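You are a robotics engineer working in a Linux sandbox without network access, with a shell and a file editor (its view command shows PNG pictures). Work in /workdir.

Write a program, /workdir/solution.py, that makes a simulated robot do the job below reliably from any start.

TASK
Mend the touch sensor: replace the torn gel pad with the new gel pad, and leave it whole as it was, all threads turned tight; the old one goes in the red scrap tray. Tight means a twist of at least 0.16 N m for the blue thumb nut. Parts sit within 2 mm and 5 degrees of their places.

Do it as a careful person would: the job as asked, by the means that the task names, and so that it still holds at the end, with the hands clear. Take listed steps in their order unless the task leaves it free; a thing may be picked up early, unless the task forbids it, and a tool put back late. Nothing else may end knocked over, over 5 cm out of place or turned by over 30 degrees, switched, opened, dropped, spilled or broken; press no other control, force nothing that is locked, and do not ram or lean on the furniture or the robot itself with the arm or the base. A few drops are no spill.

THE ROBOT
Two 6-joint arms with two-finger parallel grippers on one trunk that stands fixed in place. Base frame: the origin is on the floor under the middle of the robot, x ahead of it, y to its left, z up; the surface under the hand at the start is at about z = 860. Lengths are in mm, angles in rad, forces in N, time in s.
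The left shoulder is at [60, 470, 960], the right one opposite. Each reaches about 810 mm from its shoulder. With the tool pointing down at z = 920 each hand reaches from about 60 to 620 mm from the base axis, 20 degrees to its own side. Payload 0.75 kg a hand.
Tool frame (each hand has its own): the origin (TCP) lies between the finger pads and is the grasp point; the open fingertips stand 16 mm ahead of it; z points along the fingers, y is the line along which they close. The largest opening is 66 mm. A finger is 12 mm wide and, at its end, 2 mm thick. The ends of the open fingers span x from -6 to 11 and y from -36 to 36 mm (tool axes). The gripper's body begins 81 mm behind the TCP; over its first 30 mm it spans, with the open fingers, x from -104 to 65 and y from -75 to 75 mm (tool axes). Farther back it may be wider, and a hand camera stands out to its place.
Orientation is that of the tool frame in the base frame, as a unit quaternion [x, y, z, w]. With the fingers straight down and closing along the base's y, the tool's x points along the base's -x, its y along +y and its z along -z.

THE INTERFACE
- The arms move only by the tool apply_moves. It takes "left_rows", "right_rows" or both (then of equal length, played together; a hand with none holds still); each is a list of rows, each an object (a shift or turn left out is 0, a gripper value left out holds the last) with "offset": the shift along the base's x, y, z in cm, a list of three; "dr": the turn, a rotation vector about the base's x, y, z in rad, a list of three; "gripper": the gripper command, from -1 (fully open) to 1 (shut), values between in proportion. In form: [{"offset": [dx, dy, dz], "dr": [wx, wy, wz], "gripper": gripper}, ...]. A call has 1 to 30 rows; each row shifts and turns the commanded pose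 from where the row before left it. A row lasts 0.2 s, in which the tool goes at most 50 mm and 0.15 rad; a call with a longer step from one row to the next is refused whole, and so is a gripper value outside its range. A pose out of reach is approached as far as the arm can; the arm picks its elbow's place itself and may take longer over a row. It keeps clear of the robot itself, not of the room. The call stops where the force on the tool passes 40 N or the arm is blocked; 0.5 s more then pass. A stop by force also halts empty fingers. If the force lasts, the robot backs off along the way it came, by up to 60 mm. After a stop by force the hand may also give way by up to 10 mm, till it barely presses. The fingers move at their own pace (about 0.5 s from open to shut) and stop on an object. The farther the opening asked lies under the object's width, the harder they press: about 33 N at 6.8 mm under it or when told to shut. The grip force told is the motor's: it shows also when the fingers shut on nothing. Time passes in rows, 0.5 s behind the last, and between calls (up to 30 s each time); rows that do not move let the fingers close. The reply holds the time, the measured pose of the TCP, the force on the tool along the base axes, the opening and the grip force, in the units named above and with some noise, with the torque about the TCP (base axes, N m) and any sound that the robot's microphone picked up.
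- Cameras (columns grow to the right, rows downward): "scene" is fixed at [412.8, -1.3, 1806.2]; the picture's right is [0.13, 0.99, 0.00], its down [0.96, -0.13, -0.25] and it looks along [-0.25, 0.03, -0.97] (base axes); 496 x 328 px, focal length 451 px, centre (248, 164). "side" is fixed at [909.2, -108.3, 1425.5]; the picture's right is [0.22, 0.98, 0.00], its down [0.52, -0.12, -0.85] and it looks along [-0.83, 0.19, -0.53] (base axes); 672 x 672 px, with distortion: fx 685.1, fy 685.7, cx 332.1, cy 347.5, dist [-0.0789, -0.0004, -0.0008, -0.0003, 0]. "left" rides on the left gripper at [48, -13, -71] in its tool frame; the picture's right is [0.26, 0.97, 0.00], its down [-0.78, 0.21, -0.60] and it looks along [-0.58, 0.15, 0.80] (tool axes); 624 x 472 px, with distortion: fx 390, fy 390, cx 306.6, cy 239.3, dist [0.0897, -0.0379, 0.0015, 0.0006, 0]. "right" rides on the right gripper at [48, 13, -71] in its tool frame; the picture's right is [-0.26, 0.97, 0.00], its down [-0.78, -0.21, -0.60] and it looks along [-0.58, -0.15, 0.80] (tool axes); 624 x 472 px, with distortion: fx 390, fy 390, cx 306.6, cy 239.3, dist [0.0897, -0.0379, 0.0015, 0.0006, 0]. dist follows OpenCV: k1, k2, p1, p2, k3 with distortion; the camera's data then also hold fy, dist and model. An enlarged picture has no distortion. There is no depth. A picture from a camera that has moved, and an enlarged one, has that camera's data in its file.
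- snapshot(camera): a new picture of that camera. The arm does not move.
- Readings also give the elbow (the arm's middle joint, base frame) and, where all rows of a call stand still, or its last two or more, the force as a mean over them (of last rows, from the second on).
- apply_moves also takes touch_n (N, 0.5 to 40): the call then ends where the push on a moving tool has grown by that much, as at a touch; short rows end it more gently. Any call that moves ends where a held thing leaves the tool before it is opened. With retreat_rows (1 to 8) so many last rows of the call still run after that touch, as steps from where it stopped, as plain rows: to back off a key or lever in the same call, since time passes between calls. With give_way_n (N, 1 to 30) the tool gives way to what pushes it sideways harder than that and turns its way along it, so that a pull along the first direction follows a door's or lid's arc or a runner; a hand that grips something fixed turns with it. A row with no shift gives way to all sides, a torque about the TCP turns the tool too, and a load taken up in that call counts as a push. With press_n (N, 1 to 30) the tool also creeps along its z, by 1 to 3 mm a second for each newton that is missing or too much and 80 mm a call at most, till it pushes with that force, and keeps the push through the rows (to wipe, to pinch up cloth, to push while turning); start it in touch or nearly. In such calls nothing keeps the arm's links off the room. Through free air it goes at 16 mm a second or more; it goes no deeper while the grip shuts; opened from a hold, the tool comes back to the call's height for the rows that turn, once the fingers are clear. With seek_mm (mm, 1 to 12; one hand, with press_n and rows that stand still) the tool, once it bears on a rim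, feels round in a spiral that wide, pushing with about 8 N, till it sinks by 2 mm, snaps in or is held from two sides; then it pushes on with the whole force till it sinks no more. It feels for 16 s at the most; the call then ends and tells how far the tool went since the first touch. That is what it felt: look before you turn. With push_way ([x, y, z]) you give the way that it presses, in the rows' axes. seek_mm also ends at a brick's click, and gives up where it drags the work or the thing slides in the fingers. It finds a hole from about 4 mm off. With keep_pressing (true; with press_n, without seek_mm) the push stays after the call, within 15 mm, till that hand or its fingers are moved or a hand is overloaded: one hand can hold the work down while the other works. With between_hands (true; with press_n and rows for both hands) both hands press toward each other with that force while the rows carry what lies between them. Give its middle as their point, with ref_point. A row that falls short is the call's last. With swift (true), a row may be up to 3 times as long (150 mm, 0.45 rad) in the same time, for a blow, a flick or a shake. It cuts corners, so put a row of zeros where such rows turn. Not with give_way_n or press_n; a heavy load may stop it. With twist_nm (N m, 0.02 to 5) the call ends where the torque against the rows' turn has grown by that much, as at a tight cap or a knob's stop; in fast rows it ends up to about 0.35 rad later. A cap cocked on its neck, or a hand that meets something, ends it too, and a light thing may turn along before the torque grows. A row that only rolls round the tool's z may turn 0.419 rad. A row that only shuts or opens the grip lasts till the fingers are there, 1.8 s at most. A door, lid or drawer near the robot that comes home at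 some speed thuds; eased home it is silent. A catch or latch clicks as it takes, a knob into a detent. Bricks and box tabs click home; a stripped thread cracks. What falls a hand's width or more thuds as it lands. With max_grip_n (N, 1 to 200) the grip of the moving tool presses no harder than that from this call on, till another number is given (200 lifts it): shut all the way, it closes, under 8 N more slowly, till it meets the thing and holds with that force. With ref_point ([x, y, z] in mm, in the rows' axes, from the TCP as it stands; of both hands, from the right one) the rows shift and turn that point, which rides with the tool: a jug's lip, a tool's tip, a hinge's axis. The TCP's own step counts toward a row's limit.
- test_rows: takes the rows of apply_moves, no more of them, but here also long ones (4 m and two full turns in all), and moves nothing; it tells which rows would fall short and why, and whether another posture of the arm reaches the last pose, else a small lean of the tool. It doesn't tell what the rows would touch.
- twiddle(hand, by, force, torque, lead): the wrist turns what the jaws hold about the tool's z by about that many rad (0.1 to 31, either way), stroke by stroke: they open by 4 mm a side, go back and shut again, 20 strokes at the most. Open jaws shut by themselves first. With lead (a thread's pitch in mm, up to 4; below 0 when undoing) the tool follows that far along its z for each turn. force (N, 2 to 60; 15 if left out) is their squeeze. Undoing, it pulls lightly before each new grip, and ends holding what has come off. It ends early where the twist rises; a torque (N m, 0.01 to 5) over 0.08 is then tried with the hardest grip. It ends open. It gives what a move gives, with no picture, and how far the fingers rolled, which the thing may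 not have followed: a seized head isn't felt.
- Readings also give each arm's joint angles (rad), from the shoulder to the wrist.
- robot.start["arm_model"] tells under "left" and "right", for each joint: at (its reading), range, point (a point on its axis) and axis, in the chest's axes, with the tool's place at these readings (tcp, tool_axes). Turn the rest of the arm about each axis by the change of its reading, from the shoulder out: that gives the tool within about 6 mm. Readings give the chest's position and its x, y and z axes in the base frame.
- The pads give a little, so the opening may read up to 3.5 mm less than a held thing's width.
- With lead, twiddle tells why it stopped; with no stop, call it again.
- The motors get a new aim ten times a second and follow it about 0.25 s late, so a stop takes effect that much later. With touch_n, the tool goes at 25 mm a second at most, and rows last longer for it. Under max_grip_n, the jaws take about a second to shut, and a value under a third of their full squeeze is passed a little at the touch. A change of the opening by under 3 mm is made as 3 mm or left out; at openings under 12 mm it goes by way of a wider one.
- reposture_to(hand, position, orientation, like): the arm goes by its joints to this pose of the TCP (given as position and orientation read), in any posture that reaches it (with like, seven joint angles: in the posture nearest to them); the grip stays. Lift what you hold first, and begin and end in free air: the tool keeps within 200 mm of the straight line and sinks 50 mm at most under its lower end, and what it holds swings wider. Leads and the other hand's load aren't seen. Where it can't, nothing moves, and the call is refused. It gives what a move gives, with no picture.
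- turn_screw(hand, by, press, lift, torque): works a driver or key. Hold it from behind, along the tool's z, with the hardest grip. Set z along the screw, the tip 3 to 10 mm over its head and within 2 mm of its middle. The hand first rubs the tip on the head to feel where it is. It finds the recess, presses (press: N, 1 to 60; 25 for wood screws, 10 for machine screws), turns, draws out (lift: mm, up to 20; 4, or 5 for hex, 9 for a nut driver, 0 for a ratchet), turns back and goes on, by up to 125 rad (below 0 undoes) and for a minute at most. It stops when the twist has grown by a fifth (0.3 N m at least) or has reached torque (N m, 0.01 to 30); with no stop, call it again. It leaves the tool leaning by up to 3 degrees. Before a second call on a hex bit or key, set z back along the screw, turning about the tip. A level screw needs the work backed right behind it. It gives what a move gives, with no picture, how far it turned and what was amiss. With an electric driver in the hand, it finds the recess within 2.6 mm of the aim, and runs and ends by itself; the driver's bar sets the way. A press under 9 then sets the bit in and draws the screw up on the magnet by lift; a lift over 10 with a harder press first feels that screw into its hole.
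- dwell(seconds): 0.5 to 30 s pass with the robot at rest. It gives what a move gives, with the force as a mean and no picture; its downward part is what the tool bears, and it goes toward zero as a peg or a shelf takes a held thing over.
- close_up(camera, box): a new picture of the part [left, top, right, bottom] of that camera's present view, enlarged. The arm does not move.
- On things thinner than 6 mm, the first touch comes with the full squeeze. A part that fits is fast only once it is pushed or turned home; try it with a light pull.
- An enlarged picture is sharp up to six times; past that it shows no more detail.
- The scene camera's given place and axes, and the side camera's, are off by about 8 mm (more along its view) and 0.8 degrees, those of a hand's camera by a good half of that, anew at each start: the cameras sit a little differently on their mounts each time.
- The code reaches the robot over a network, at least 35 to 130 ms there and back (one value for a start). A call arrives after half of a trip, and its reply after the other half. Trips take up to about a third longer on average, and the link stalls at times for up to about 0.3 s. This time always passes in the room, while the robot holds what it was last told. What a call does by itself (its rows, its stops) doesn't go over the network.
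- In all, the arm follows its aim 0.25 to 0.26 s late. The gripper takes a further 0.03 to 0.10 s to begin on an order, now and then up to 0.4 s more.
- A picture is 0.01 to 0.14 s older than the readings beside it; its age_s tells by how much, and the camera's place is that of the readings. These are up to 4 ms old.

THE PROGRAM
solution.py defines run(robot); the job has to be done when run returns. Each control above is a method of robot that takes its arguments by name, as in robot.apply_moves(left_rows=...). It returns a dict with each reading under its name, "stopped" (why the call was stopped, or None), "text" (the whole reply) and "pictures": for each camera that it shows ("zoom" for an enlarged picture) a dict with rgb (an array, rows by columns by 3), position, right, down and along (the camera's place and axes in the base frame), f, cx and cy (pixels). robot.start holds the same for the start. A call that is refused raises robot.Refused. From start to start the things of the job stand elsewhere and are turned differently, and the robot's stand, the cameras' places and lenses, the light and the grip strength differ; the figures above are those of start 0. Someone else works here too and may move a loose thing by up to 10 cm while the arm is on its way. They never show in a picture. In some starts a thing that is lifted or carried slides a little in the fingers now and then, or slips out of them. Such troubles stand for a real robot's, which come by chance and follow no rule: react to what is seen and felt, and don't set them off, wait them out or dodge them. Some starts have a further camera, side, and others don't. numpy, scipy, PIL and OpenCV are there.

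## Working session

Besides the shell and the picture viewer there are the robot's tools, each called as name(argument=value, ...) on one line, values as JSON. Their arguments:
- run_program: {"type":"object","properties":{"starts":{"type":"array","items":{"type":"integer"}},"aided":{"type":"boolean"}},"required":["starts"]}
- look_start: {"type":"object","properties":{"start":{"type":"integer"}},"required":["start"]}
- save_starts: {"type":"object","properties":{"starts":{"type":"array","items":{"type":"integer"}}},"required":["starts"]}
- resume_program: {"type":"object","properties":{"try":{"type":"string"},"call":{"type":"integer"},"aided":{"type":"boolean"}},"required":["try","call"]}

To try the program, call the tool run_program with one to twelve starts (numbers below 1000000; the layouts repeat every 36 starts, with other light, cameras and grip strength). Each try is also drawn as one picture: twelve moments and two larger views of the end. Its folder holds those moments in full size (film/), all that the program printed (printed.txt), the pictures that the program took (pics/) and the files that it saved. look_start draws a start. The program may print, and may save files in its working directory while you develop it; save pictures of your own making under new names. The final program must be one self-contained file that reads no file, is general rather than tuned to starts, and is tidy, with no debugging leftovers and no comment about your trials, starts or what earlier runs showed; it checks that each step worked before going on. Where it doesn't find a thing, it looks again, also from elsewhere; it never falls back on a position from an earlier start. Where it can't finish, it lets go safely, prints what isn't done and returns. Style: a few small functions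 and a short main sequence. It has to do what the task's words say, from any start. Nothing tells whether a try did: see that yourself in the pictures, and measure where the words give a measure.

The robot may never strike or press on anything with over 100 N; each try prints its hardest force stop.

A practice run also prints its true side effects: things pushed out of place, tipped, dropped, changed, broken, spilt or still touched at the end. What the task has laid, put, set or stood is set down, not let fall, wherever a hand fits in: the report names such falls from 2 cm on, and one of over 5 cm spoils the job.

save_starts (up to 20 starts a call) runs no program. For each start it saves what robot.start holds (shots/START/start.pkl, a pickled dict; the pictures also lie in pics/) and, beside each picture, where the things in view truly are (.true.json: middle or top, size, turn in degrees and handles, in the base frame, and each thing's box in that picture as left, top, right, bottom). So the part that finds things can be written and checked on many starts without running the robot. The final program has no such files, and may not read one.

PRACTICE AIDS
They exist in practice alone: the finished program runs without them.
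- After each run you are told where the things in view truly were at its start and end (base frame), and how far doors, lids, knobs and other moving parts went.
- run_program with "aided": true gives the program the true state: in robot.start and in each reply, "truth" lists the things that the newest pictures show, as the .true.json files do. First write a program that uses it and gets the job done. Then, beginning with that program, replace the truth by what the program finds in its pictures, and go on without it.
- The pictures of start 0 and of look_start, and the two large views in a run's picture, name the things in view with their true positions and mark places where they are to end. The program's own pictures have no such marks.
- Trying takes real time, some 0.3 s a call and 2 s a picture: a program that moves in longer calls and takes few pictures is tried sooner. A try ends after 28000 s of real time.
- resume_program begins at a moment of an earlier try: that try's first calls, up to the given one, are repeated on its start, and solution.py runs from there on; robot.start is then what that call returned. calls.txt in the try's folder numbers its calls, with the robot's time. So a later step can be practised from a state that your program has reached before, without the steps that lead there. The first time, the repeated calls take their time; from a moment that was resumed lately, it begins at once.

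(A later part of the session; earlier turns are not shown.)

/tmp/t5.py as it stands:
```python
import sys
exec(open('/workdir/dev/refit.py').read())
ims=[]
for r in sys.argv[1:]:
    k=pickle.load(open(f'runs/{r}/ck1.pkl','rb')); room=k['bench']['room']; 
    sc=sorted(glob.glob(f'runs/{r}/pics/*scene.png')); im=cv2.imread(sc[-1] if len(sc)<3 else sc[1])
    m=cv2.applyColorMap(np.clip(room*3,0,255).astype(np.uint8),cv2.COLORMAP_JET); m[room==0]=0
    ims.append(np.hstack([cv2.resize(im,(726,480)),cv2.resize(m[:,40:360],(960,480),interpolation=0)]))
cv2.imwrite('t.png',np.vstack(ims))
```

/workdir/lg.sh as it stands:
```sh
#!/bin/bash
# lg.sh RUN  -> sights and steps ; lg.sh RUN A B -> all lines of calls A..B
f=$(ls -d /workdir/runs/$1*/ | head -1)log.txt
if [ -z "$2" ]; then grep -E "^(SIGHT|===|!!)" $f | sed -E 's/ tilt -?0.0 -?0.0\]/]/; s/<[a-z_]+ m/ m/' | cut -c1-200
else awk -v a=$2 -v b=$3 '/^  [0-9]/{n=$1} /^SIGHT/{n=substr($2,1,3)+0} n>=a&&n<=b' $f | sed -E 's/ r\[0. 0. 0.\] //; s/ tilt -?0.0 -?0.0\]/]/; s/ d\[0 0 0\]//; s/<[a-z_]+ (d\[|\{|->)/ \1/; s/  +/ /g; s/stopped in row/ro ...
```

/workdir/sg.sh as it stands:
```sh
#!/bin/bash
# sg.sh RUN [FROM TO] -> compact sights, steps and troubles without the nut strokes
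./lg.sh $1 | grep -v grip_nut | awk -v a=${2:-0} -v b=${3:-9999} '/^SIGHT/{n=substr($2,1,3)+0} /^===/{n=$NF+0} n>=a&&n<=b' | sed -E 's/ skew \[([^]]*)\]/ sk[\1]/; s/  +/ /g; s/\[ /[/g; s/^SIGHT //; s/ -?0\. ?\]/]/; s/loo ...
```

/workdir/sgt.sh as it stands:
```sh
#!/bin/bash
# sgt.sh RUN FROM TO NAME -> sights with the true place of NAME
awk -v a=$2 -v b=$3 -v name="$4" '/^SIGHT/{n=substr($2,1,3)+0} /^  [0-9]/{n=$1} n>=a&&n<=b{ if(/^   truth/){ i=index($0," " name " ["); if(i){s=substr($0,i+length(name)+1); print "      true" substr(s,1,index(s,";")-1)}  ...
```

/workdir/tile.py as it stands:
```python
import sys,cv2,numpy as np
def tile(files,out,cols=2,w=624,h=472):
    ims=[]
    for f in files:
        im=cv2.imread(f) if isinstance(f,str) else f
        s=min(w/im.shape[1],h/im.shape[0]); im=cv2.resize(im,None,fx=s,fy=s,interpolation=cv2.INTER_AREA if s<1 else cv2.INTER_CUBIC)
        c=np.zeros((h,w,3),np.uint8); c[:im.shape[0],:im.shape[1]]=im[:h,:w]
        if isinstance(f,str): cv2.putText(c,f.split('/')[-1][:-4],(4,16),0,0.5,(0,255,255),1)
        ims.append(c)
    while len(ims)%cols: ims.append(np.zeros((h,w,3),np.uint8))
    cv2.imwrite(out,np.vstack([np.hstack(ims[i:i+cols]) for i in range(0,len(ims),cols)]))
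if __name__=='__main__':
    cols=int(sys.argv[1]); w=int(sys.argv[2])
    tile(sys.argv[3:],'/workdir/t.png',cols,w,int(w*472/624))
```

```bash
cd /workdir && ./sgt.sh 033_start150 300 700 "gel pad" | grep -A9 "DROP new"; ./sgt.sh 033_start152 300 700 "gel pad" | grep -A26 "DROP new" | cut -c1-130; python3 tile.py 3 560 runs/033_start124/470_new_pad.jpg runs/033_start141/290_torn_pad.jpg runs/033_start144/294_torn_pad.jpg runs/033_start146/401_new_pad.jpg runs/033_start146/423_new_pad.jpg runs/033_start146/381_new_pad.jpg
```

```text
!! Trouble: TEST DROP new pad at [412.1 148.9 141.4]
340_new_pad look<hunt m [0.3, 0.34, 0.42, 0.4, 0.76, 0.73, 0.69] [363.4 170.7 24.8 yaw -66.7 tilt 21.9 -46.2] true [371.0, 161.0, 877.0] 115.0 114
343_new_pad look<hunt m [0.74] [360.6 170.7 29.7 yaw -63.1 tilt 22.0 -46.7] true [371.0, 161.0, 877.0] 115.0 114
346_new_pad look<rr m [0.74] [360.8 170.8 29.8 yaw -61.9 tilt 21.9 -46.8] true [371.0, 161.0, 877.0] 115.0 114
351_new_pad rr<take m [0.75] [362.1 173.0 24.9 yaw -62.3 tilt 21.6 -46.7] true [371.0, 161.0, 877.0] 115.0 114
372_new_pad set_down<park m [0.75, 0.46, 0.69, 0.7, 0.87] [593.2 29.3 18.8 yaw 173.2 tilt -17.1 11.5] true [349.0, 18.0, 878.0] 124.0 90
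377_new_pad look<rr m [0.35] [593.2 29.3 18.8 yaw 173.2 tilt -17.1 11.5] true [349.0, 18.0, 878.0] 124.0 90
!! Trouble: the new pad is not where it was
381_new_pad look<hunt m [0.36, 0.53, 0.48] [593.2 29.3 18.8 yaw 173.2 tilt -17.1 11.5] true [349.0, 18.0, 878.0] 124.0 90
384_new_pad look<hunt m [0.3, 0.48, 0.34, 0.59] [593.2 29.3 18.8 yaw 173.2 tilt -17.1 11.5] true [349.0, 18.0, 878.0] 124.0 90
!! Trouble: TEST DROP new pad at [307.7 121.5 26.3]
351_new_pad look<hunt m [1.0, 1.0, 1.0, 1.0, 1.0, 0.58] [307.1 112.7 2.1 yaw -9.9] true [307.0, 117.0, 873.0] -12.0 0
354_new_pad look<rr m [1.0] [307.1 112.8 2.1 yaw -10.5] true [307.0, 117.0, 873.0] -12.0 0
359_new_pad rr<take m [0.94] [308.4 115.6 1.0 yaw -10.1] true [307.0, 117.0, 873.0] -12.0 0
385_new_pad set_down<park m [0.42, 0.81, 0.84, 0.81, 0.86, 0.94] [544.4 310.9 14.8 yaw 104.5 tilt -3.6 -15.6] true [485.0, -75.0, 
392_new_pad look<rr m [0.39] [544.4 310.9 14.8 yaw 104.5 tilt -3.6 -15.6] true [485.0, -75.0, 873.0] 132.0 0
!! Trouble: the new pad is not where it was
396_new_pad look<hunt m [0.39, 0.89] [539.8 562.8 -2.2 yaw 85.4 tilt -1.5 35.8] true [485.0, -75.0, 873.0] 132.0 0
399_new_pad look<hunt m [0.16] [539.8 562.8 -2.2 yaw 85.4 tilt -1.5 35.8] true [485.0, -75.0, 873.0] 132.0 0
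402_new_pad look<hunt m [0.26, 0.3, 0.66, 0.69, 0.85] [601.4 201.9 93.8 yaw 80.1 tilt -56.6 1.1] true [485.0, -75.0, 873.0] 132.0 
404_new_pad look<hunt m [0.24] [601.4 201.9 93.8 yaw 80.1 tilt -56.6 1.1] true [485.0, -75.0, 873.0] 132.0 0
409_new_pad look<hunt m [1.0, 1.0, 0.27, 1.0, 0.58, 0.97] [484.1 -77.5 1.2 yaw 134.1] true [485.0, -75.0, 873.0] 132.0 0
412_new_pad look<rr m [1.0] [484.0 -77.8 1.4 yaw 134.1] true [485.0, -75.0, 873.0] 132.0 0
417_new_pad rr<take m [0.91] [486.4 -77.5 0.5 yaw 134.1] true [485.0, -75.0, 873.0] 132.0 0
428_sensor look<offer m [0.8, 0.93] [371.3 -85.3 0.8 yaw 125.2] grip [-0.4 1.2 26.9] tilt [-0. -4.9] true [376.0, -121.0, 1003.0] 
432_sensor offer<fit m [0.83, 0.9] [373.1 -86.2 0.6 yaw 125.5] grip [-0. 1.3 26.5] tilt [-0.6 -5.3] true [370.0, -81.0, 963.0] 124
439_sensor offer<fit m [0.79, 0.83] [372.7 -85.9 0.6 yaw 125.5] grip [-0. 1.2 26.6] tilt [-0.7 -5.1] true [371.0, -84.0, 939.0] 12
448_sensor check_seat<check_seat m [0.76] [372.8 -86.0 0.5 yaw 125.5] true [371.0, -83.0, 923.0] 123.0 0
448_seat new pad m 0.59 0.77 off [0.7 -0. 1. ] tilt [-2.7 1.2]
452_bezel look<rr m [0.98] [339.8 62.0 -1.2 yaw 15.9] true [371.0, -83.0, 923.0] 123.0 0
457_bezel rr<take m [0.96] [340.7 62.3 0.8 yaw 16.4] true [371.0, -83.0, 923.0] 123.0 0
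481_bezel set_down<park m [0.96] [339.2 58.0 0.1 yaw 17.1] true [371.0, -83.0, 923.0] 123.0 0
486_bezel look<rr m [0.98] [338.6 57.9 -1.5 yaw 16.5] true [371.0, -83.0, 923.0] 123.0 0
491_bezel rr<take m [0.96] [339.3 58.4 0.4 yaw 17.1] true [371.0, -83.0, 923.0] 123.0 0
!! Trouble: the right hand stopped in row 1 (right hand): the force on the tool passed its limit at 40 N (the readings are from af
515_bezel look<rr m [0.98] [339.7 57.0 -1.5 yaw 16.4] true [371.0, -83.0, 923.0] 123.0 0
520_bezel rr<take m [0.95] [341.1 57.3 0.5 yaw 16.9] true [371.0, -83.0, 923.0] 123.0 0
```

View /workdir/t.png

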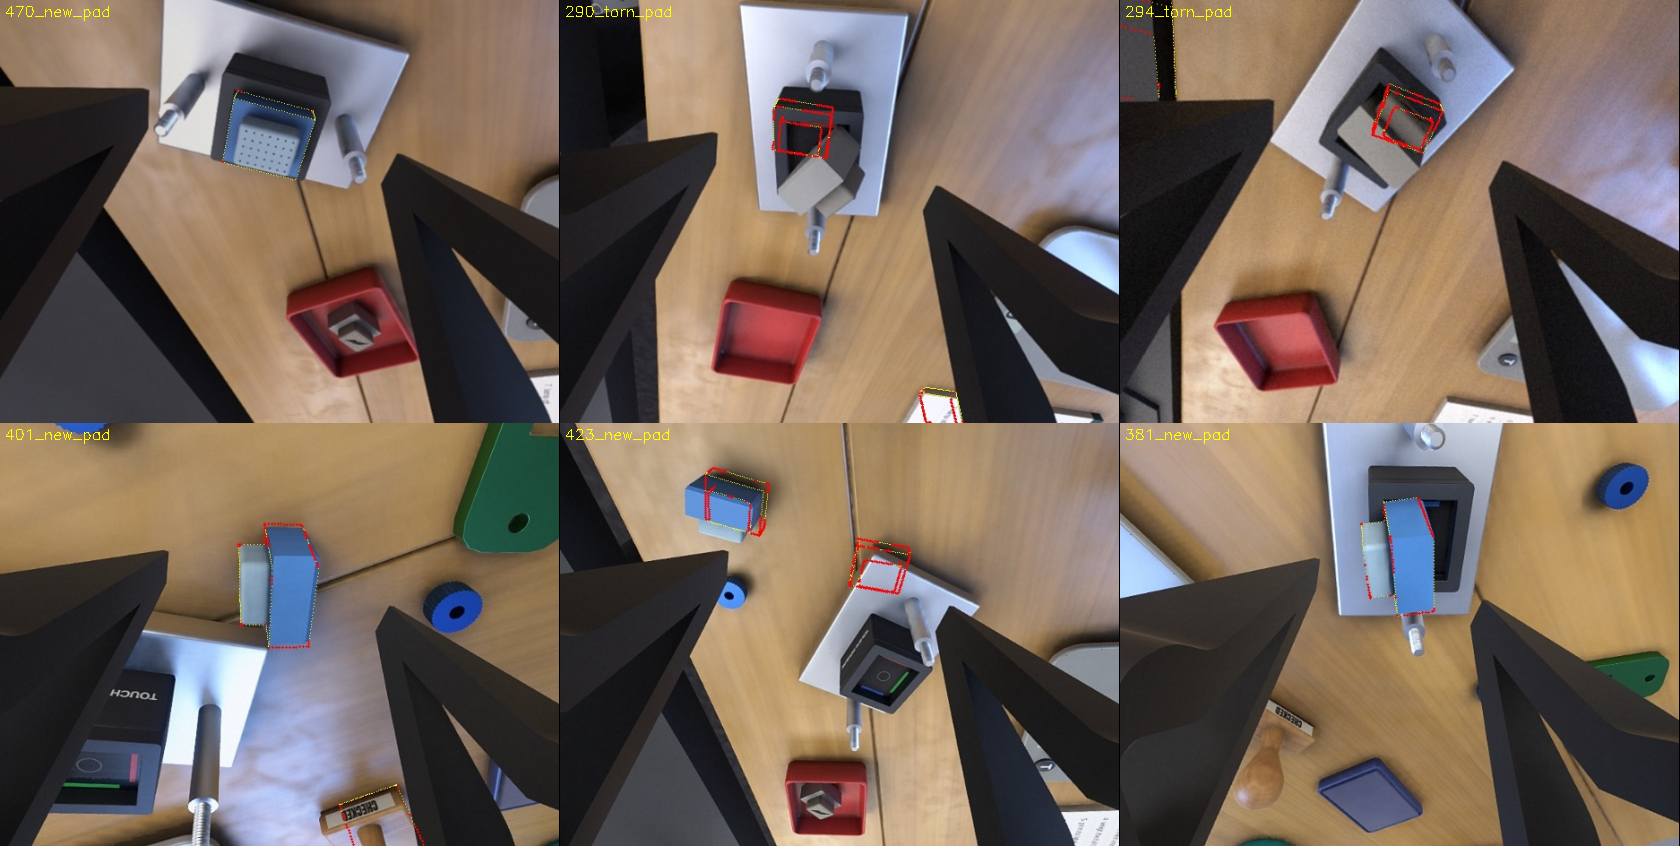

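```bash
cd /workdir && ./sg.sh 033_start152 | grep -E "set_down|STEP" | cut -c1-100; ./lg.sh 033_start152 464 512 | grep -v truth | sed -E 's/ \| stops so far.*//; s/ stops so far.*//; s/ tz.*w/ w/' | cut -c1-150; python3 /tmp/t5.py 033_start152
```

```text
=== STEP 0 find the things (call 0)
=== STEP 1 undo the first nut (call 7)
=== STEP 2 undo the second nut (call 150)
257_nut set_down<park m [0.99] [489.1 -134.8 -0.5 yaw -3.6] moved [0.4 -0.4 -0.8] sk[0.8 -0.7]
=== STEP 3 take the bezel off (call 257)
283_bezel set_down<park m [0.96] [341.2 62.5 0.2 yaw 16.3] moved [0.5 0.3 -4.9] sk[1.3 -0.9]
=== STEP 4 put the torn pad in the tray (call 283)
314_torn_pad set_down<scrap m [0.89] [373.0 -234.3 4.8 yaw 37.0] moved [-0.7 -1.] sk[1.5 -0.2 -0. ]
=== STEP 5 fit the new pad (call 314)
385_new_pad set_down<park m [0.42, 0.81, 0.84, 0.81, 0.86, 0.94] [544.4 310.9 14.8 yaw 104.5 tilt -3
=== STEP 6 put the bezel on (call 448)
481_bezel set_down<park m [0.96] [339.2 58.0 0.1 yaw 17.1] moved [0.2 -2.9 -0.8] sk[1.7 -0.4]
544_bezel set_down<park m [0.94] [343.4 59.4 0.2 yaw 17.4] moved [1.5 -0.5 -0.5] sk[1.7 -0.4]
 464 t618 r glide<reach_round d[-0.4 -0.3 -1.3] -> p[339.8 60.2 6.1] z[6.1 8.1] q0.81 f[ 3.3 4.9 10.9] w56.9 g0.0 
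 465 t619 r glide<reach_round d[-0.3 -0.3 -1.6] -> p[339.8 60.2 6.2] z[6.2 8.3] q0.81 f[ 1.9 4.1 12.9] w56.9 g0.0 
 466 t620 r glide<reach_round d[-0.3 -0.3 -1.7] -> p[339.8 60.3 6.2] z[6.2 8.4] q0.81 f[ 2.2 3.4 12.4] w57.0 g0.1 
 467 t621 r glide<reach_round d[-0.3 -0.3 -1.5] -> p[339.7 60. 6.3] z[6.4 8.6] q0.81 f[ 1.9 5.3 13.7] w56.9 g0.1 
 468 t622 r glide<reach_round d[-0.2 -0.1 -2.2] -> p[339.7 60.1 6.4] z[6.3 8.8] q0.81 f[ 0. 1.7 12.5] w56.9 g0.1 
 469 t622 r glide<reach_round d[-0.2 -0.2 -2.2] -> p[339.7 60.2 6.4] z[6.5 8.8] q0.81 f[ 0.4 1.7 16.5] w57.1 g0.8 
 470 t623 r reach_round<take d[0. 0. 2.] -> p[339.7 60.1 6.4] z[6.4 8.9] q0.81 f[ 0.9 2.1 14.9] w57.0 g0.1 
 471 t625 r jaws<shut_on<reach_round{'max_grip_n': 200} -> p[340.4 58.2 5.2] z[6.4 8.4] q0.81 f[-0.2 -3. 12.2] w43.4 g33.2 
 472 t627 r take<fetch d[ 0. 0. 35.] -> p[339.1 55.1 20.2] z[5.6 6.8] q0.82 f[-3.4 -6.1 -2.3] w43.4 g32.8 
 473 t628 r move<travel d[0.6 0.7 0.4] r[ 0.5 -0.3 0.5] -> p[339. 56.8 21.8] z[5.6 7.3] q0.81 f[ 1.1 1.6 -0.4] w43.4 g33.4 
 474 t629 r glide<set_down d[ 0.5 -0.7 -4. ] -> p[338.6 56.4 16.1] z[5.6 7.3] q0.81 f[4.2 5.3 0.5] w43.4 g33.1 
 475 t631 r touch_down<set_down d[ 0. 0. -31.5]{'touch_n': 5} -> p[338.4 56.4 6.7] z[5.7 7.6] q0.80 f[-3.2 -6.5 -1.7] was
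 476 t633 r touch_down<set_down d[ 0. 0. -22.1]{'touch_n': 5} -> p[339.3 57.6 5.3] z[6. 8.] q0.80 f[ 0.6 -0.1 0.7] was a
 477 t634 r touch_down<set_down d[ 0. 0. -20.7]{'touch_n': 5} -> p[338.9 56.9 5.4] z[5.9 8.1] q0.80 f[-2.8 -3.4 -0.5] wa
 478 t635 r jaws<open_up<let_go{'max_grip_n': 200} -> p[338.8 56.6 6.1] z[5.9 7.9] q0.80 f[-1.9 -4.4 0.3] w56.2 g0.0 
 479 t637 r open_up<let_go d[-2.8 -5.6 34.4] -> p[335.1 49.1 25.1] z[5.1 6.2] q0.80 f[ 0.9 2.2 -3.7] w56.2 g0.0 
 480 t638 r jaws<open_up -> p[336. 50. 29.1] z[5.3 6.5] q0.80 f[5.4 9.4 0.6] w66.0 g0.1 
SIGHT 481_bezel set_down<park<fetch m [0.96] [339.2 58.0 0.1 yaw 17.1] moved [ 0.2 -2.9 -0.8] skew [ 1.7 -0.4 -0. ]
 482 t639 r jaws<reach_round -> p[336. 50. 29.3] z[5.3 6.5] q0.80 f[ 4.1 8.7 -0.6] w66.0 g0.0 
 483 t641 r move<rise d[ 0. 0. 101.7] r[ 7. -3.8 0.7] -> p[338.5 54.1 127.6] z[ 8.7 13.4] q0.79 f[ 1. 2.5 -2.2] w66.0 g0.1 
 484 t642 r roll<travel d[0. 0. 0.] r[-15.9 -24.7 87.4] -> p[336.9 53.4 137.7] z[ 8.5 13.6] q-0.82 f[-2.4 -4.5 -3.4] w66.0 g0.0 
 485 t643 r move<travel d[ -2.8 -42.9 -8.3] r[-7.4 4.4 -2.2] -> p[335.7 12.5 125.6] z[4.5 6. ] q-0.82 f[ 4.8 10.4 1.9] w66.0 g0.1 
SIGHT 486_bezel look_over<reach_round<take m [0.98] [338.6 57.9 -1.5 yaw 16.5] moved [-0.6 -0.1 -1.6] skew [ 1.7 -0.4 -0. ]
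 487 t644 r jaws<reach_round -> p[335.2 11.3 125.8] z[4.4 5.7] q-0.82 f[3.3 5.8 0.2] w57.0 g0.1 
 488 t646 r roll<travel d[0. 0. 0.] r[ 9.9 12.8 -91.8] -> p[336.5 11.2 125.5] z[5.1 6.2] q0.80 f[5.3 8.5 2.7] w57.0 g0.1 
 489 t647 r move<travel d[ 0.9 44.5 -0.5] r[ 7.7 -4.9 2.8] -> p[333.7 53.9 138.3] z[ 9.4 15.2] q0.80 f[-2.4 -6.3 -1.7] w57.0 g0.1 
 490 t649 r move<travel d[ 3.7 1.8 -117.7] r[-8.1 4.3 -0.3] -> p[336.4 55.4 23.3] z[6. 7.9] q0.80 f[0. 1.1 1.9] w57.0 g0.1 
SIGHT 491_bezel reach_round<take<fetch m [0.96] [339.3 58.4 0.4 yaw 17.1] moved [0.7 0.5 1.9] skew [ 1.7 -0.4 -0. ]
 492 t650 r glide<reach_round d[ 1.2 0.5 -10.1] -> p[337.5 55.3 12.5] z[6. 7.8] q0.80 f[-0.3 0.7 2.5] w57.0 g0.1 
 493 t651 r glide<reach_round d[ 0.4 0.6 -4.7] -> p[337.9 56. 9. ] z[6. 7.9] q0.80 f[ 0.3 -0.4 1.4] w57.0 g0.1 
 494 t651 r glide<reach_round d[ 0.1 0.1 -4. ] -> p[338.3 56.3 5.9] z[6. 7.8] q0.80 f[-1.5 -2.4 5.9] w57.1 g0.2 
 495 t652 r glide<reach_round d[-0.1 -0.1 -2.4] -> p[338.3 56.5 5.9] z[6. 7.9] q0.80 f[-2.9 -2.7 9.1] w57.3 g1.1 
 496 t653 r glide<reach_round d[-0.1 -0.3 -2. ] -> p[338.4 56.6 5.9] z[6. 7.9] q0.80 f[-3.1 -2.8 12.2] w57.4 g1.6 
 497 t654 r glide<reach_round d[-0.2 -0.3 -1.8] -> p[338.4 56.6 5.9] z[6.1 8.1] q0.80 f[-1.4 -2.1 15.2] w57.6 g2.0 
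 498 t655 r glide<reach_round d[-0.2 -0.3 -1.8] -> p[338.3 56.5 6. ] z[6. 8.3] q0.80 f[-1.2 -1.3 16.6] w57.4 g2.0 
 499 t655 r glide<reach_round d[-0.1 -0.3 -2.1] -> p[338.3 56.5 6. ] z[6.1 8.3] q0.80 f[-6. -8.3 14.3] w57.4 g2.4 
 500 t656 r glide<reach_round d[-0.1 -0.3 -2.1] -> p[338.3 56.5 6. ] z[6.1 8.3] q0.80 f[-4.7 -7. 16.2] w57.4 g1.5 
 501 t657 r glide<reach_round d[-0.1 -0.3 -2.1] -> p[338.3 56.5 6.1] z[6.3 8.7] q0.80 f[-2.9 -3.3 20.2] w57.6 g2.4 
 502 t658 r glide<reach_round d[-0.1 -0.3 -2.2] -> p[338.3 56.4 6.2] z[6.5 8.8] q0.81 f[-2.8 -3.9 21.4] w57.6 g2.2 
 503 t658 r glide<reach_round d[-0.1 -0.2 -2.5] -> p[338.3 56.5 6.3] z[6.5 8.9] q0.81 f[-4.3 -5.7 23.7] w57.8 g2.5 
 504 t659 r reach_round<take d[0. 0. 2.] -> p[338.3 56.5 6.3] z[6.5 9. ] q0.81 f[-5.3 -8.3 21.4] w57.8 g2.0 
 505 t660 r jaws<shut_on<reach_round{'max_grip_n': 200} -> p[338.9 55.9 6.1] z[6.4 8.9] q0.80 f[ 0.5 -0.2 1.9] w50.2 g0.0
!! Trouble: the right hand row 1 the force on the tool passed its limit at 40 N (the readings are from after the stop); the commanded pose is now the 
 508 t663 r jaws<open_up<recover{'max_grip_n': 200} -> p[337.4 57.2 6.9] z[6.4 8.9] q0.80 f[-0.5 0.1 0.7] w63.3 g0.1
 509 t665 r open_up<recover d[-3.1 -6.2 34.3] -> p[334.6 48. 25. ] z[5.7 7.3] q0.80 f[ 1.2 1.8 -2.8] w63.4 g0.1
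 510 t666 r jaws<open_up -> p[334.8 48. 25.9] z[5.7 7.4] q0.80 f[ 1.2 0.2 -3.2] w63.4 g0.1
 511 t668 r move<rise d[ 0. 0. 105.1] r[ 5.6 -3.1 0.4] -> p[338.7 52.9 131.5] z[ 8.8 13. ] q0.79 f[4.7 7.5 1.8] w63.4 g0.1
 512 t668 r jaws<reach_round -> p[338.7 53. 131.8] z[ 8.8 13. ] q0.79 f[3.9 7.7 1. ] w63.4 g0.1
```

View /workdir/t.png

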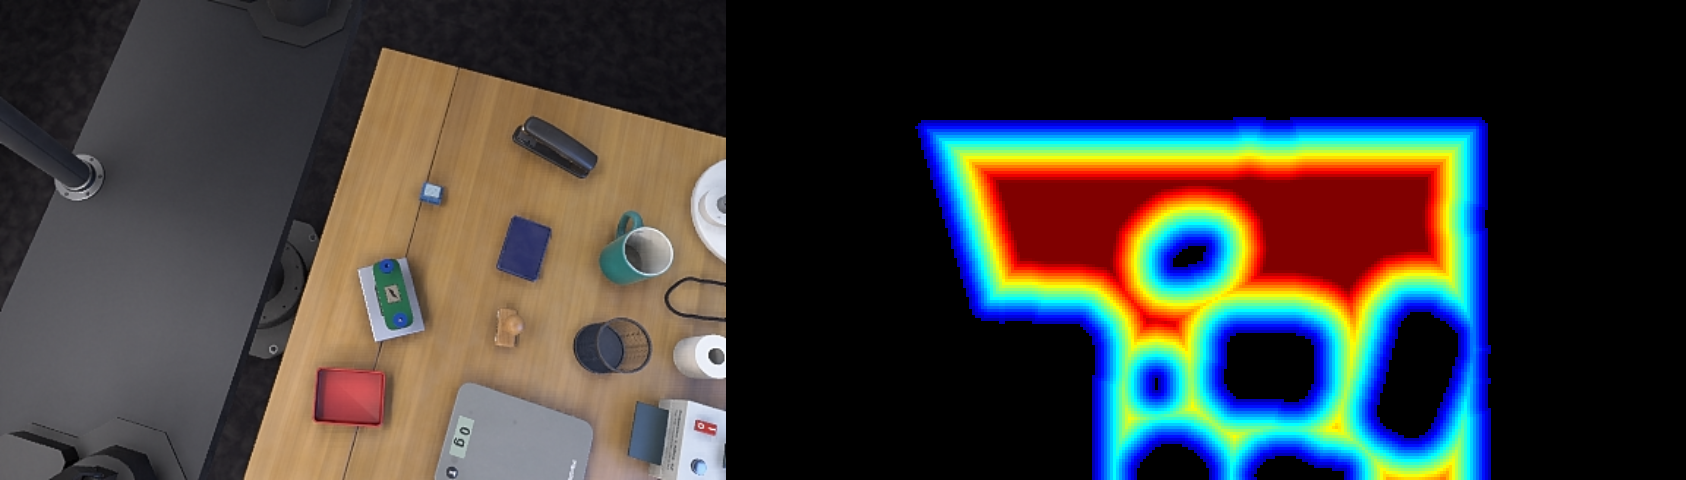

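```bash
cd /workdir && wc -l src/* && cat build.sh && cat src/a_geometry.py src/b_view.py
```

```text
  183 src/a_geometry.py
  149 src/b_view.py
  174 src/c_hand.py
  228 src/d_bench.py
  437 src/e_job.py
 1171 total
#!/bin/bash
# build.sh final | build.sh [RESUME] [STOP] [extra file]
cd /workdir
if [ "$1" = final ]; then cat src/*.py > solution.py; else
{ cat src/*.py; echo; echo "RESUME, STOP, EXTRA = ${1:-None}, ${2:-None}, lambda bench: None"; cat dev/harness.py; [ -n "$3" ] && cat $3; } > solution.py; fi
python3 -m py_compile solution.py && wc -l solution.py
"""Replace the touch sensor's torn gel pad: open the sensor, scrap the old pad, fit the new one, close it tight."""
from contextlib import suppress

import cv2
import numpy as np
from scipy.spatial.transform import Rotation

inv, norm = np.linalg.inv, np.linalg.norm
TABLE = 860.0
TIP = 16.0
DOWN = np.diag([-1.0, 1.0, -1.0])
LEAN, ROLL, FAR = 0.7, 2.52, 650.0
PITCH, THREAD, SNUG, TIGHT = 1.0, 6.0, 0.22, 0.32
MATCH, SURE = 0.5, 0.7


class Mishap(Exception):
    """A step did not work out and may be tried again."""


# ---------------------------------------------------------------- geometry

def turn(vector):
    return Rotation.from_rotvec(vector).as_matrix()


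def pose(position=(0, 0, 0), rotation=np.eye(3)):
    T = np.eye(4)
    T[:3, :3], T[:3, 3] = rotation, position
    return T


def level(position=(0, 0, 0), yaw=0.0):
    return pose(position, turn([0, 0, yaw]))


def yaw_of(T):
    return np.arctan2(T[1, 0], T[0, 0])


def tilt_of(T):
    return np.arccos(np.clip(T[2, 2], -1, 1))


def apply(T, points):
    return np.asarray(points, float) @ T[:3, :3].T + T[:3, 3]


def shifted(T, step):
    """T moved by a shift and, if six numbers are given, turned about its own origin."""
    return pose(T[:3, 3] + step[:3], turn(step[3:]) @ T[:3, :3] if len(step) > 3 else T[:3, :3])


def raised(T, height):
    return shifted(T, [0, 0, height])


def step_to(goal, T):
    return np.r_[goal[:3, 3] - T[:3, 3], Rotation.from_matrix(goal[:3, :3] @ T[:3, :3].T).as_rotvec()]


def apart(A, B):
    return norm(A[:2, 3] - B[:2, 3])


def tool_at(T, height, yaw=0.0):
    """The tool pointing down on a frame, with its fingertips this high over the origin."""
    return T @ level((0, 0, height + TIP), yaw) @ pose(rotation=DOWN)


def grid(*axes):
    return np.stack(np.meshgrid(*axes), -1).reshape(-1, len(axes))


def spread(reach, pitch):
    run = np.arange(-reach, reach + 0.01, pitch)
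    return grid(run, run, [0.0])


# ---------------------------------------------------------------- shapes

def box(length, width, radius=0.0):
    angle = np.linspace(0, np.pi / 2, 4 if radius else 1)
    corner = np.c_[length / 2 - radius + radius * np.cos(angle), width / 2 - radius + radius * np.sin(angle)]
    return np.vstack([corner, (corner * [-1, 1])[::-1], -corner, (corner * [1, -1])[::-1]])


def disc(diameter, x=0.0):
    angle = np.arange(24) * np.pi / 12
    return np.c_[x + diameter / 2 * np.cos(angle), diameter / 2 * np.sin(angle)]


class Prism:
    """A convex outline between two heights; `shown` names its top, bottom and upright edges that can be seen."""

    def __init__(self, outline, bottom, top, shown="tbu", solid=True):
        self.outline, self.bottom, self.top, self.shown, self.solid = outline, bottom, top, shown, solid
        sides = np.roll(outline, -1, 0) - outline
        self.run = np.r_[0, np.cumsum(norm(sides, axis=1))]
        self.way = np.c_[sides / norm(sides, axis=1)[:, None], np.zeros(len(sides))]
        self.normal = np.vstack([np.cross(self.way, [0, 0, 1]), [0, 0, 1], [0, 0, -1]])
        self.offset = np.r_[(self.normal[:-2, :2] * outline).sum(1), top, -bottom]
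        self.corners = np.vstack([np.c_[outline, np.full(len(outline), z)] for z in (bottom, top)])

    def moved(self, x, y, z):
        return Prism(self.outline + [x, y], self.bottom + z, self.top + z, self.shown, self.solid)

    def edges(self, eye, gap):
        """Rows of point and direction along the edges that face the eye."""
        facing = (self.normal @ eye > self.offset)[:-2]
        run = np.arange(gap / 2, self.run[-1], gap)
        side = np.searchsorted(self.run, run) - 1
        ring = np.c_[self.corners[side] + self.way[side] * (run - self.run[side])[:, None], self.way[side]]
        rows = [ring[(facing[side] & ("b" in self.shown)) | (eye[2] < self.bottom)]]
        if "t" in self.shown:
            rows.append(ring + [0, 0, self.top - self.bottom, 0, 0, 0])
        if "u" in self.shown:
            for x, y in self.outline[facing != np.roll(facing, 1)]:
                rows += [[x, y, z, 0, 0, 1] for z in np.arange(self.bottom + gap / 2, self.top, gap)]
        return np.vstack(rows)

    def clearance(self, points):
        return (points @ self.normal.T - self.offset).max(1).min()

    def hides(self, eye, points):
        rate = (points - eye) @ self.normal.T + 1e-9
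        cut = (self.offset - 0.2 - self.normal @ eye) / rate
        return self.solid & (np.where(rate < 0, cut, 0).max(1) < np.where(rate > 0, cut, 1).min(1).clip(max=1))


class Finger:
    """One finger's outline in the tool frame, as the hand's camera sees it."""
    solid = True

    def __init__(self, side, opening):
        tip = np.array([[-1.2, 0, TIP], [8.6, 0, TIP], [8.6, 2.07, TIP], [-1.2, 2.07, TIP]])
        root = tip + 45 * np.array([[-0.37, 0.104, -1], [0.204, 0.104, -1], [0.204, 0.438, -1], [-0.37, 0.438, -1]])
        self.corners = (np.vstack([tip, root]) + [0, opening / 2, 0]) * [1, side, 1]

    def edges(self, eye, gap):
        rows = []
        for a, b, part in ((0, 1, 0.9), (0, 4, 0.8), (2, 6, 0.55)):
            length = norm(self.corners[b] - self.corners[a])
            way = (self.corners[b] - self.corners[a]) / length
            rows += [np.r_[self.corners[a] + way * run, way] for run in np.arange(1.2, part * length, gap)]
        return np.array(rows)

    def hides(self, eye, points):
        return np.zeros(len(points), bool)


def corners(shape, T):
    return apply(T, np.vstack([prism.corners for prism in shape]))


def fingers(opening):
    return [Finger(-1, opening), Finger(1, opening)]


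def hand_hull(opening):
    """Points on the outside of the fingers, the camera and the gripper's body, in the tool frame."""
    jaws = [[x, side * (opening / 2 + 2 + 0.44 * h), TIP - h]
            for h in range(0, 91, 15) for x in (-2 - 0.37 * h, 0, 9 + 0.2 * h) for side in (-1, 1)]
    camera = [[x, y, z] for x, z in ((32, -56), (55, -68), (80, -82)) for y in (-36, -12, 12, 36)]
    return np.vstack([jaws, camera, grid(np.linspace(-104, 65, 7), np.linspace(-75, 75, 6), [-81])])


STUD = 43.0
STUDS = {x: [Prism(disc(6, x), 64.8, 80.3, "u"), Prism(disc(4, x), 80.3, 81.3, "t")] for x in (-STUD, STUD)}
BODY = [Prism(box(123.5, 83.3), 0, 17.9, "t"), Prism(box(49.4, 43.7, 1.7), 19.9, 56.1),
        Prism(box(37, 31.1), 50, 56.1, "t", False), *[Prism(disc(11, x), 20, 64.8, "tu") for x in STUDS],
        *STUDS[-STUD], *STUDS[STUD]]
NUT = [Prism(disc(21.8), 4.3, 13), Prism(disc(17), 0, 4.3, ""), Prism(disc(6.4), 0, 13, "t", False)]
BEZEL = [Prism(box(110.2, 43.9, 12), -0.2, 7.5), Prism(box(27.6, 21.6), 0, 8.1, "t", False),
         *[Prism(disc(7.4, x), 0, 8, "t", False) for x in STUDS]]
PAD = [Prism(box(36.1, 30.1), 1.7, 15.7), Prism(box(25.5, 19.9, 2), 15.7, 25.4, "tu")]
TRAY = [Prism(box(110, 85, 8), 0, 26, "t", False), Prism(box(104, 79, 5), 4, 26, "t", False),
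        *[Prism(box(104, 3) + [0, y], 0, 26, "") for y in (-41, 41)],
        *[Prism(box(3, 79) + [x, 0], 0, 26, "") for x in (-53.5, 53.5)]]

# Lowest and highest hue, saturation and value; the hue is OpenCV's, plus 20 so that red does not wrap.
GREEN, BLUE, RED = ((80, 100, 35), (115, 255, 255)), ((122, 155, 45), (135, 255, 255)), ((12, 115, 60), (24, 255, 255))
PALE_BLUE, GREY, WOOD = ((120, 55, 60), (134, 175, 255)), ((0, 0, 45), (180, 70, 255)), ((28, 50, 60), (45, 255, 255))


# ---------------------------------------------------------------- seeing

def camera_place(picture):
    axes = np.array([picture["right"], picture["down"], picture["along"]]).T
    return pose(picture["position"], Rotation.from_matrix(axes).as_matrix())


def balanced(rgb):
    """The picture without its colour cast, judged by its most yellow tenth, which is the table's wood."""
    pixels = rgb[::4, ::4].reshape(-1, 3) + 1.0
    yellow = (pixels[:, :2].min(1) + 30) / (pixels[:, 2] + 30)
    gain = [1.3, 1, 0.65] / np.median(pixels[yellow >= np.quantile(yellow, 0.9)], 0)
    return (rgb * gain / gain[1]).clip(0, 255).astype(np.uint8)


def coloured(rgb, colour):
    hsv = cv2.cvtColor(rgb, cv2.COLOR_RGB2HSV)
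    hsv[..., 0] = (hsv[..., 0] + 20) % 180
    return cv2.inRange(hsv, *colour) // 255


class View:
    """A picture, with the pose of the camera that took it."""

    def __init__(self, picture, place):
        self.rgb, self.place = picture["rgb"], place
        self.focal = np.array([picture["f"], picture.get("fy", picture["f"])])
        self.centre = np.array([picture["cx"], picture["cy"]]) - 0.5
        self.distortion = np.array(picture.get("dist", np.zeros(5)), float)
        self.tone = cv2.GaussianBlur(np.log(self.rgb.astype(np.float32) + 15), (0, 0), 0.7)
        self.free = np.ones(self.rgb.shape[:2], np.uint8)

    def project(self, points):
        local = apply(inv(self.place), points)
        x, y = np.moveaxis(local[..., :2] / local[..., 2:].clip(min=5), -1, 0)
        k1, k2, p1, p2, k3 = self.distortion
        r = np.minimum(x * x + y * y, 1.5)
        gain = 1 + k1 * r + k2 * r ** 2 + k3 * r ** 3
        bent = [x * gain + 2 * p1 * x * y + p2 * (r + 2 * x * x), y * gain + p1 * (r + 2 * y * y) + 2 * p2 * x * y]
        return np.stack(bent, -1) * self.focal + self.centre

    def on_plane(self, pixels, z):
        flat = (np.asarray(pixels, float) - self.centre) / self.focal
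        flat = cv2.undistortPoints(flat.reshape(-1, 1, 2), np.eye(3), self.distortion).reshape(-1, 2)
        rays = np.c_[flat, np.ones(len(flat))] @ self.place[:3, :3].T
        return self.place[:3, 3] + rays * (z - self.place[2, 3]) / rays[:, 2:].clip(max=-0.01)

    def read(self, image, pixels, outside=cv2.BORDER_REPLICATE):
        pixels = pixels.astype(np.float32)
        return cv2.remap(image, pixels[..., 0], pixels[..., 1], cv2.INTER_LINEAR, borderMode=outside)

    def region(self, points):
        hull = cv2.convexHull(self.project(points).clip(-9999, 9999).astype(np.int32))
        return cv2.fillConvexPoly(np.zeros_like(self.free), hull, 1)

    def cover(self, shape, T, margin=3):
        """Leave out of later fits what this shape hides; through its holes the view stays free."""
        hidden = np.zeros_like(self.free)
        for part in shape:
            points = apply(T, part.corners)
            if part.solid:
                hidden |= self.region(points)
            else:
                hidden &= 1 - np.minimum(*map(self.region, np.split(points, 2)))
        self.free &= 1 - cv2.dilate(hidden, np.ones((2 * margin + 1,) * 2))

    def patches(self, colours, size, z, slack):
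        """Level poses of the patches of these colours at height z, those of about this size and on wood first."""
        smooth = cv2.medianBlur(balanced(self.rgb), 3)
        masks, wood, found = [coloured(smooth, colour) * self.free for colour in colours], coloured(smooth, WOOD), []
        for contour in sum((cv2.findContours(mask, cv2.RETR_EXTERNAL, cv2.CHAIN_APPROX_NONE)[0] for mask in masks), ()):
            if len(contour) > 12:
                middle, sides, angle = cv2.minAreaRect(self.on_plane(contour[:, 0], z)[:, :2].astype(np.float32))
                T = level((*middle, z), np.radians(angle + 90 * (sides[1] > sides[0])))
                misfit = abs(np.log((np.sort(sides)[::-1] + 1) / size)).max()
                on_wood = self.read(wood, self.project(apply(T, np.c_[disc(size[0] + 45), np.zeros(24)]))[None]).mean()
                if misfit < slack and on_wood > 0.6 - 0.55 * slack and 150 < middle[0] < 640:
                    found.append((misfit - on_wood, T))
        return [T for _, T in sorted(found, key=lambda item: item[0])]

    def outline(self, shape, T, gap):
        """The shape's edge points in its own frame, their pixels, the normals there, and which are in sight."""
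        eye = apply(inv(T), self.place[:3, 3])
        rows = np.vstack([part.edges(eye, gap) for part in shape])
        rows = rows[~np.any([part.hides(eye, rows[:, :3]) for part in shape], 0)]
        pixels = self.project(apply(T, rows[:, :3]))
        way = self.project(apply(T, rows[:, :3] + 0.1 * rows[:, 3:])) - pixels
        normals = way[:, ::-1] * [-1, 1] / (norm(way, axis=1)[:, None] + 1e-9)
        return rows[:, :3], pixels, normals, self.read(self.free, pixels[None], cv2.BORDER_CONSTANT)[0] > 0

    def edge_near(self, pixels, normals, span):
        """Offset and strength of the best edge within span pixels along each normal."""
        run = np.arange(-span - 1, span + 1.1, 0.5)
        line, along = pixels[:, None] + normals[:, None] * run[:, None], normals[:, None, ::-1] * [1, -1]
        profile = np.mean([self.read(self.tone, line + k * along) for k in (-1.5, 0, 1.5)], 0)
        rise = norm(profile[:, 2:] - profile[:, :-2], axis=2)
        before, at, after, run = rise[:, :-2], rise[:, 1:-1], rise[:, 2:], run[2:-2]
        score = (at >= np.maximum(before, after)) * np.minimum(at, 0.12 + 0.2 * at) * np.exp(-0.8 * (run / span) ** 2)
        best = np.arange(len(pixels)), score.argmax(1)
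        fine = 0.25 * (before - after)[best] / np.minimum((before - 2 * at + after)[best], -1e-6)
        return run[best[1]] + fine.clip(-0.5, 0.5), at[best] * (score[best] > 0)

    def search(self, shape, starts, shifts, keep=3):
        """The few shifted starts whose outline lies best on the picture's edges."""
        soft = cv2.GaussianBlur(self.tone, (0, 0), 1.5)
        found = []
        for start in starts:
            points, _, normals, _ = self.outline(shape, start, 3.0)
            pixels = self.project(apply(start, points) + shifts[:, None])
            contrast = norm(self.read(soft, pixels + 3 * normals) - self.read(soft, pixels - 3 * normals), axis=2)
            score = np.where(self.read(self.free, pixels, cv2.BORDER_CONSTANT), contrast.clip(max=0.5), 0.15).mean(1)
            found += [(score[i], shifted(start, shifts[i])) for i in np.argsort(-score)[:3 if len(starts) < 99 else 1]]
        return [T for _, T in sorted(found, key=lambda item: -item[0])[:keep]]

    def fit(self, shape, start, doubt, spans):
        """Pull the outline onto the picture's edges; gives the pose and the share of the outline that matches."""
        change, prior = np.zeros(6), np.diag(1 / np.square(doubt))
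        for span in spans:
            T = shifted(start, change)
            points, pixels, normals, seen = self.outline(shape, T, 1.2)
            if seen.sum() < 20:
                return T, 0.0
            points, pixels, normals = points[seen], pixels[seen], normals[seen]
            offset, strength = self.edge_near(pixels, normals, span)
            trust = ((strength - 0.03) / 0.08).clip(0, 1)
            slope = np.stack([((self.project(apply(shifted(T, d), points)) - pixels) * normals).sum(1) / d.sum()
                              for d in np.diag([0.01] * 3 + [1e-4] * 3)], 1)
            for width in np.geomspace(span, max(span / 5, 0.6), 6):
                weight = trust / (1 + (offset / width) ** 2) ** 2 / (2 * width) ** 2
                step = np.linalg.solve(slope.T @ (slope * weight[:, None]) + prior,
                                       slope.T @ (weight * offset) - prior @ change)
                change, offset = change + step, offset - slope @ step
        return shifted(start, change), np.sum((abs(offset) < 1) & (trust > 0.3)) / max(len(points), 50 + 0.1 * len(seen))

    def locate(self, shape, starts, shifts, doubt, spans=(5, 3, 2), keep=3):
        fits = [self.fit(shape, start, doubt, spans) for start in self.search(shape, starts, shifts, keep) + starts[:1]]
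        return max(fits, key=lambda fit: fit[1])

    def tumbled(self, shape, patch):
        """Locate a shape that may lie any way up, and at any height on the line of sight to a patch."""
        ray = self.place[:3, 3] - patch[:3, 3]
        heights = np.arange(TABLE + 6, TABLE + 95, 11) - patch[2, 3]
        shifts = (heights[:, None, None] * ray / ray[2] + spread(6, 2)).reshape(-1, 3)
        middle = pose((0, 0, -np.ptp(corners(shape, pose())[:, 2]) / 2))
        starts = [pose(patch[:3, 3], rotation) @ middle for rotation in Rotation.random(900, random_state=0).as_matrix()
                  if shape is not BEZEL or rotation[2, 2] > 0.4]
        return self.locate(shape, starts, shifts, np.repeat([10, 0.2], 3), (10, 7, 5, 3, 2, 2), 24)
```

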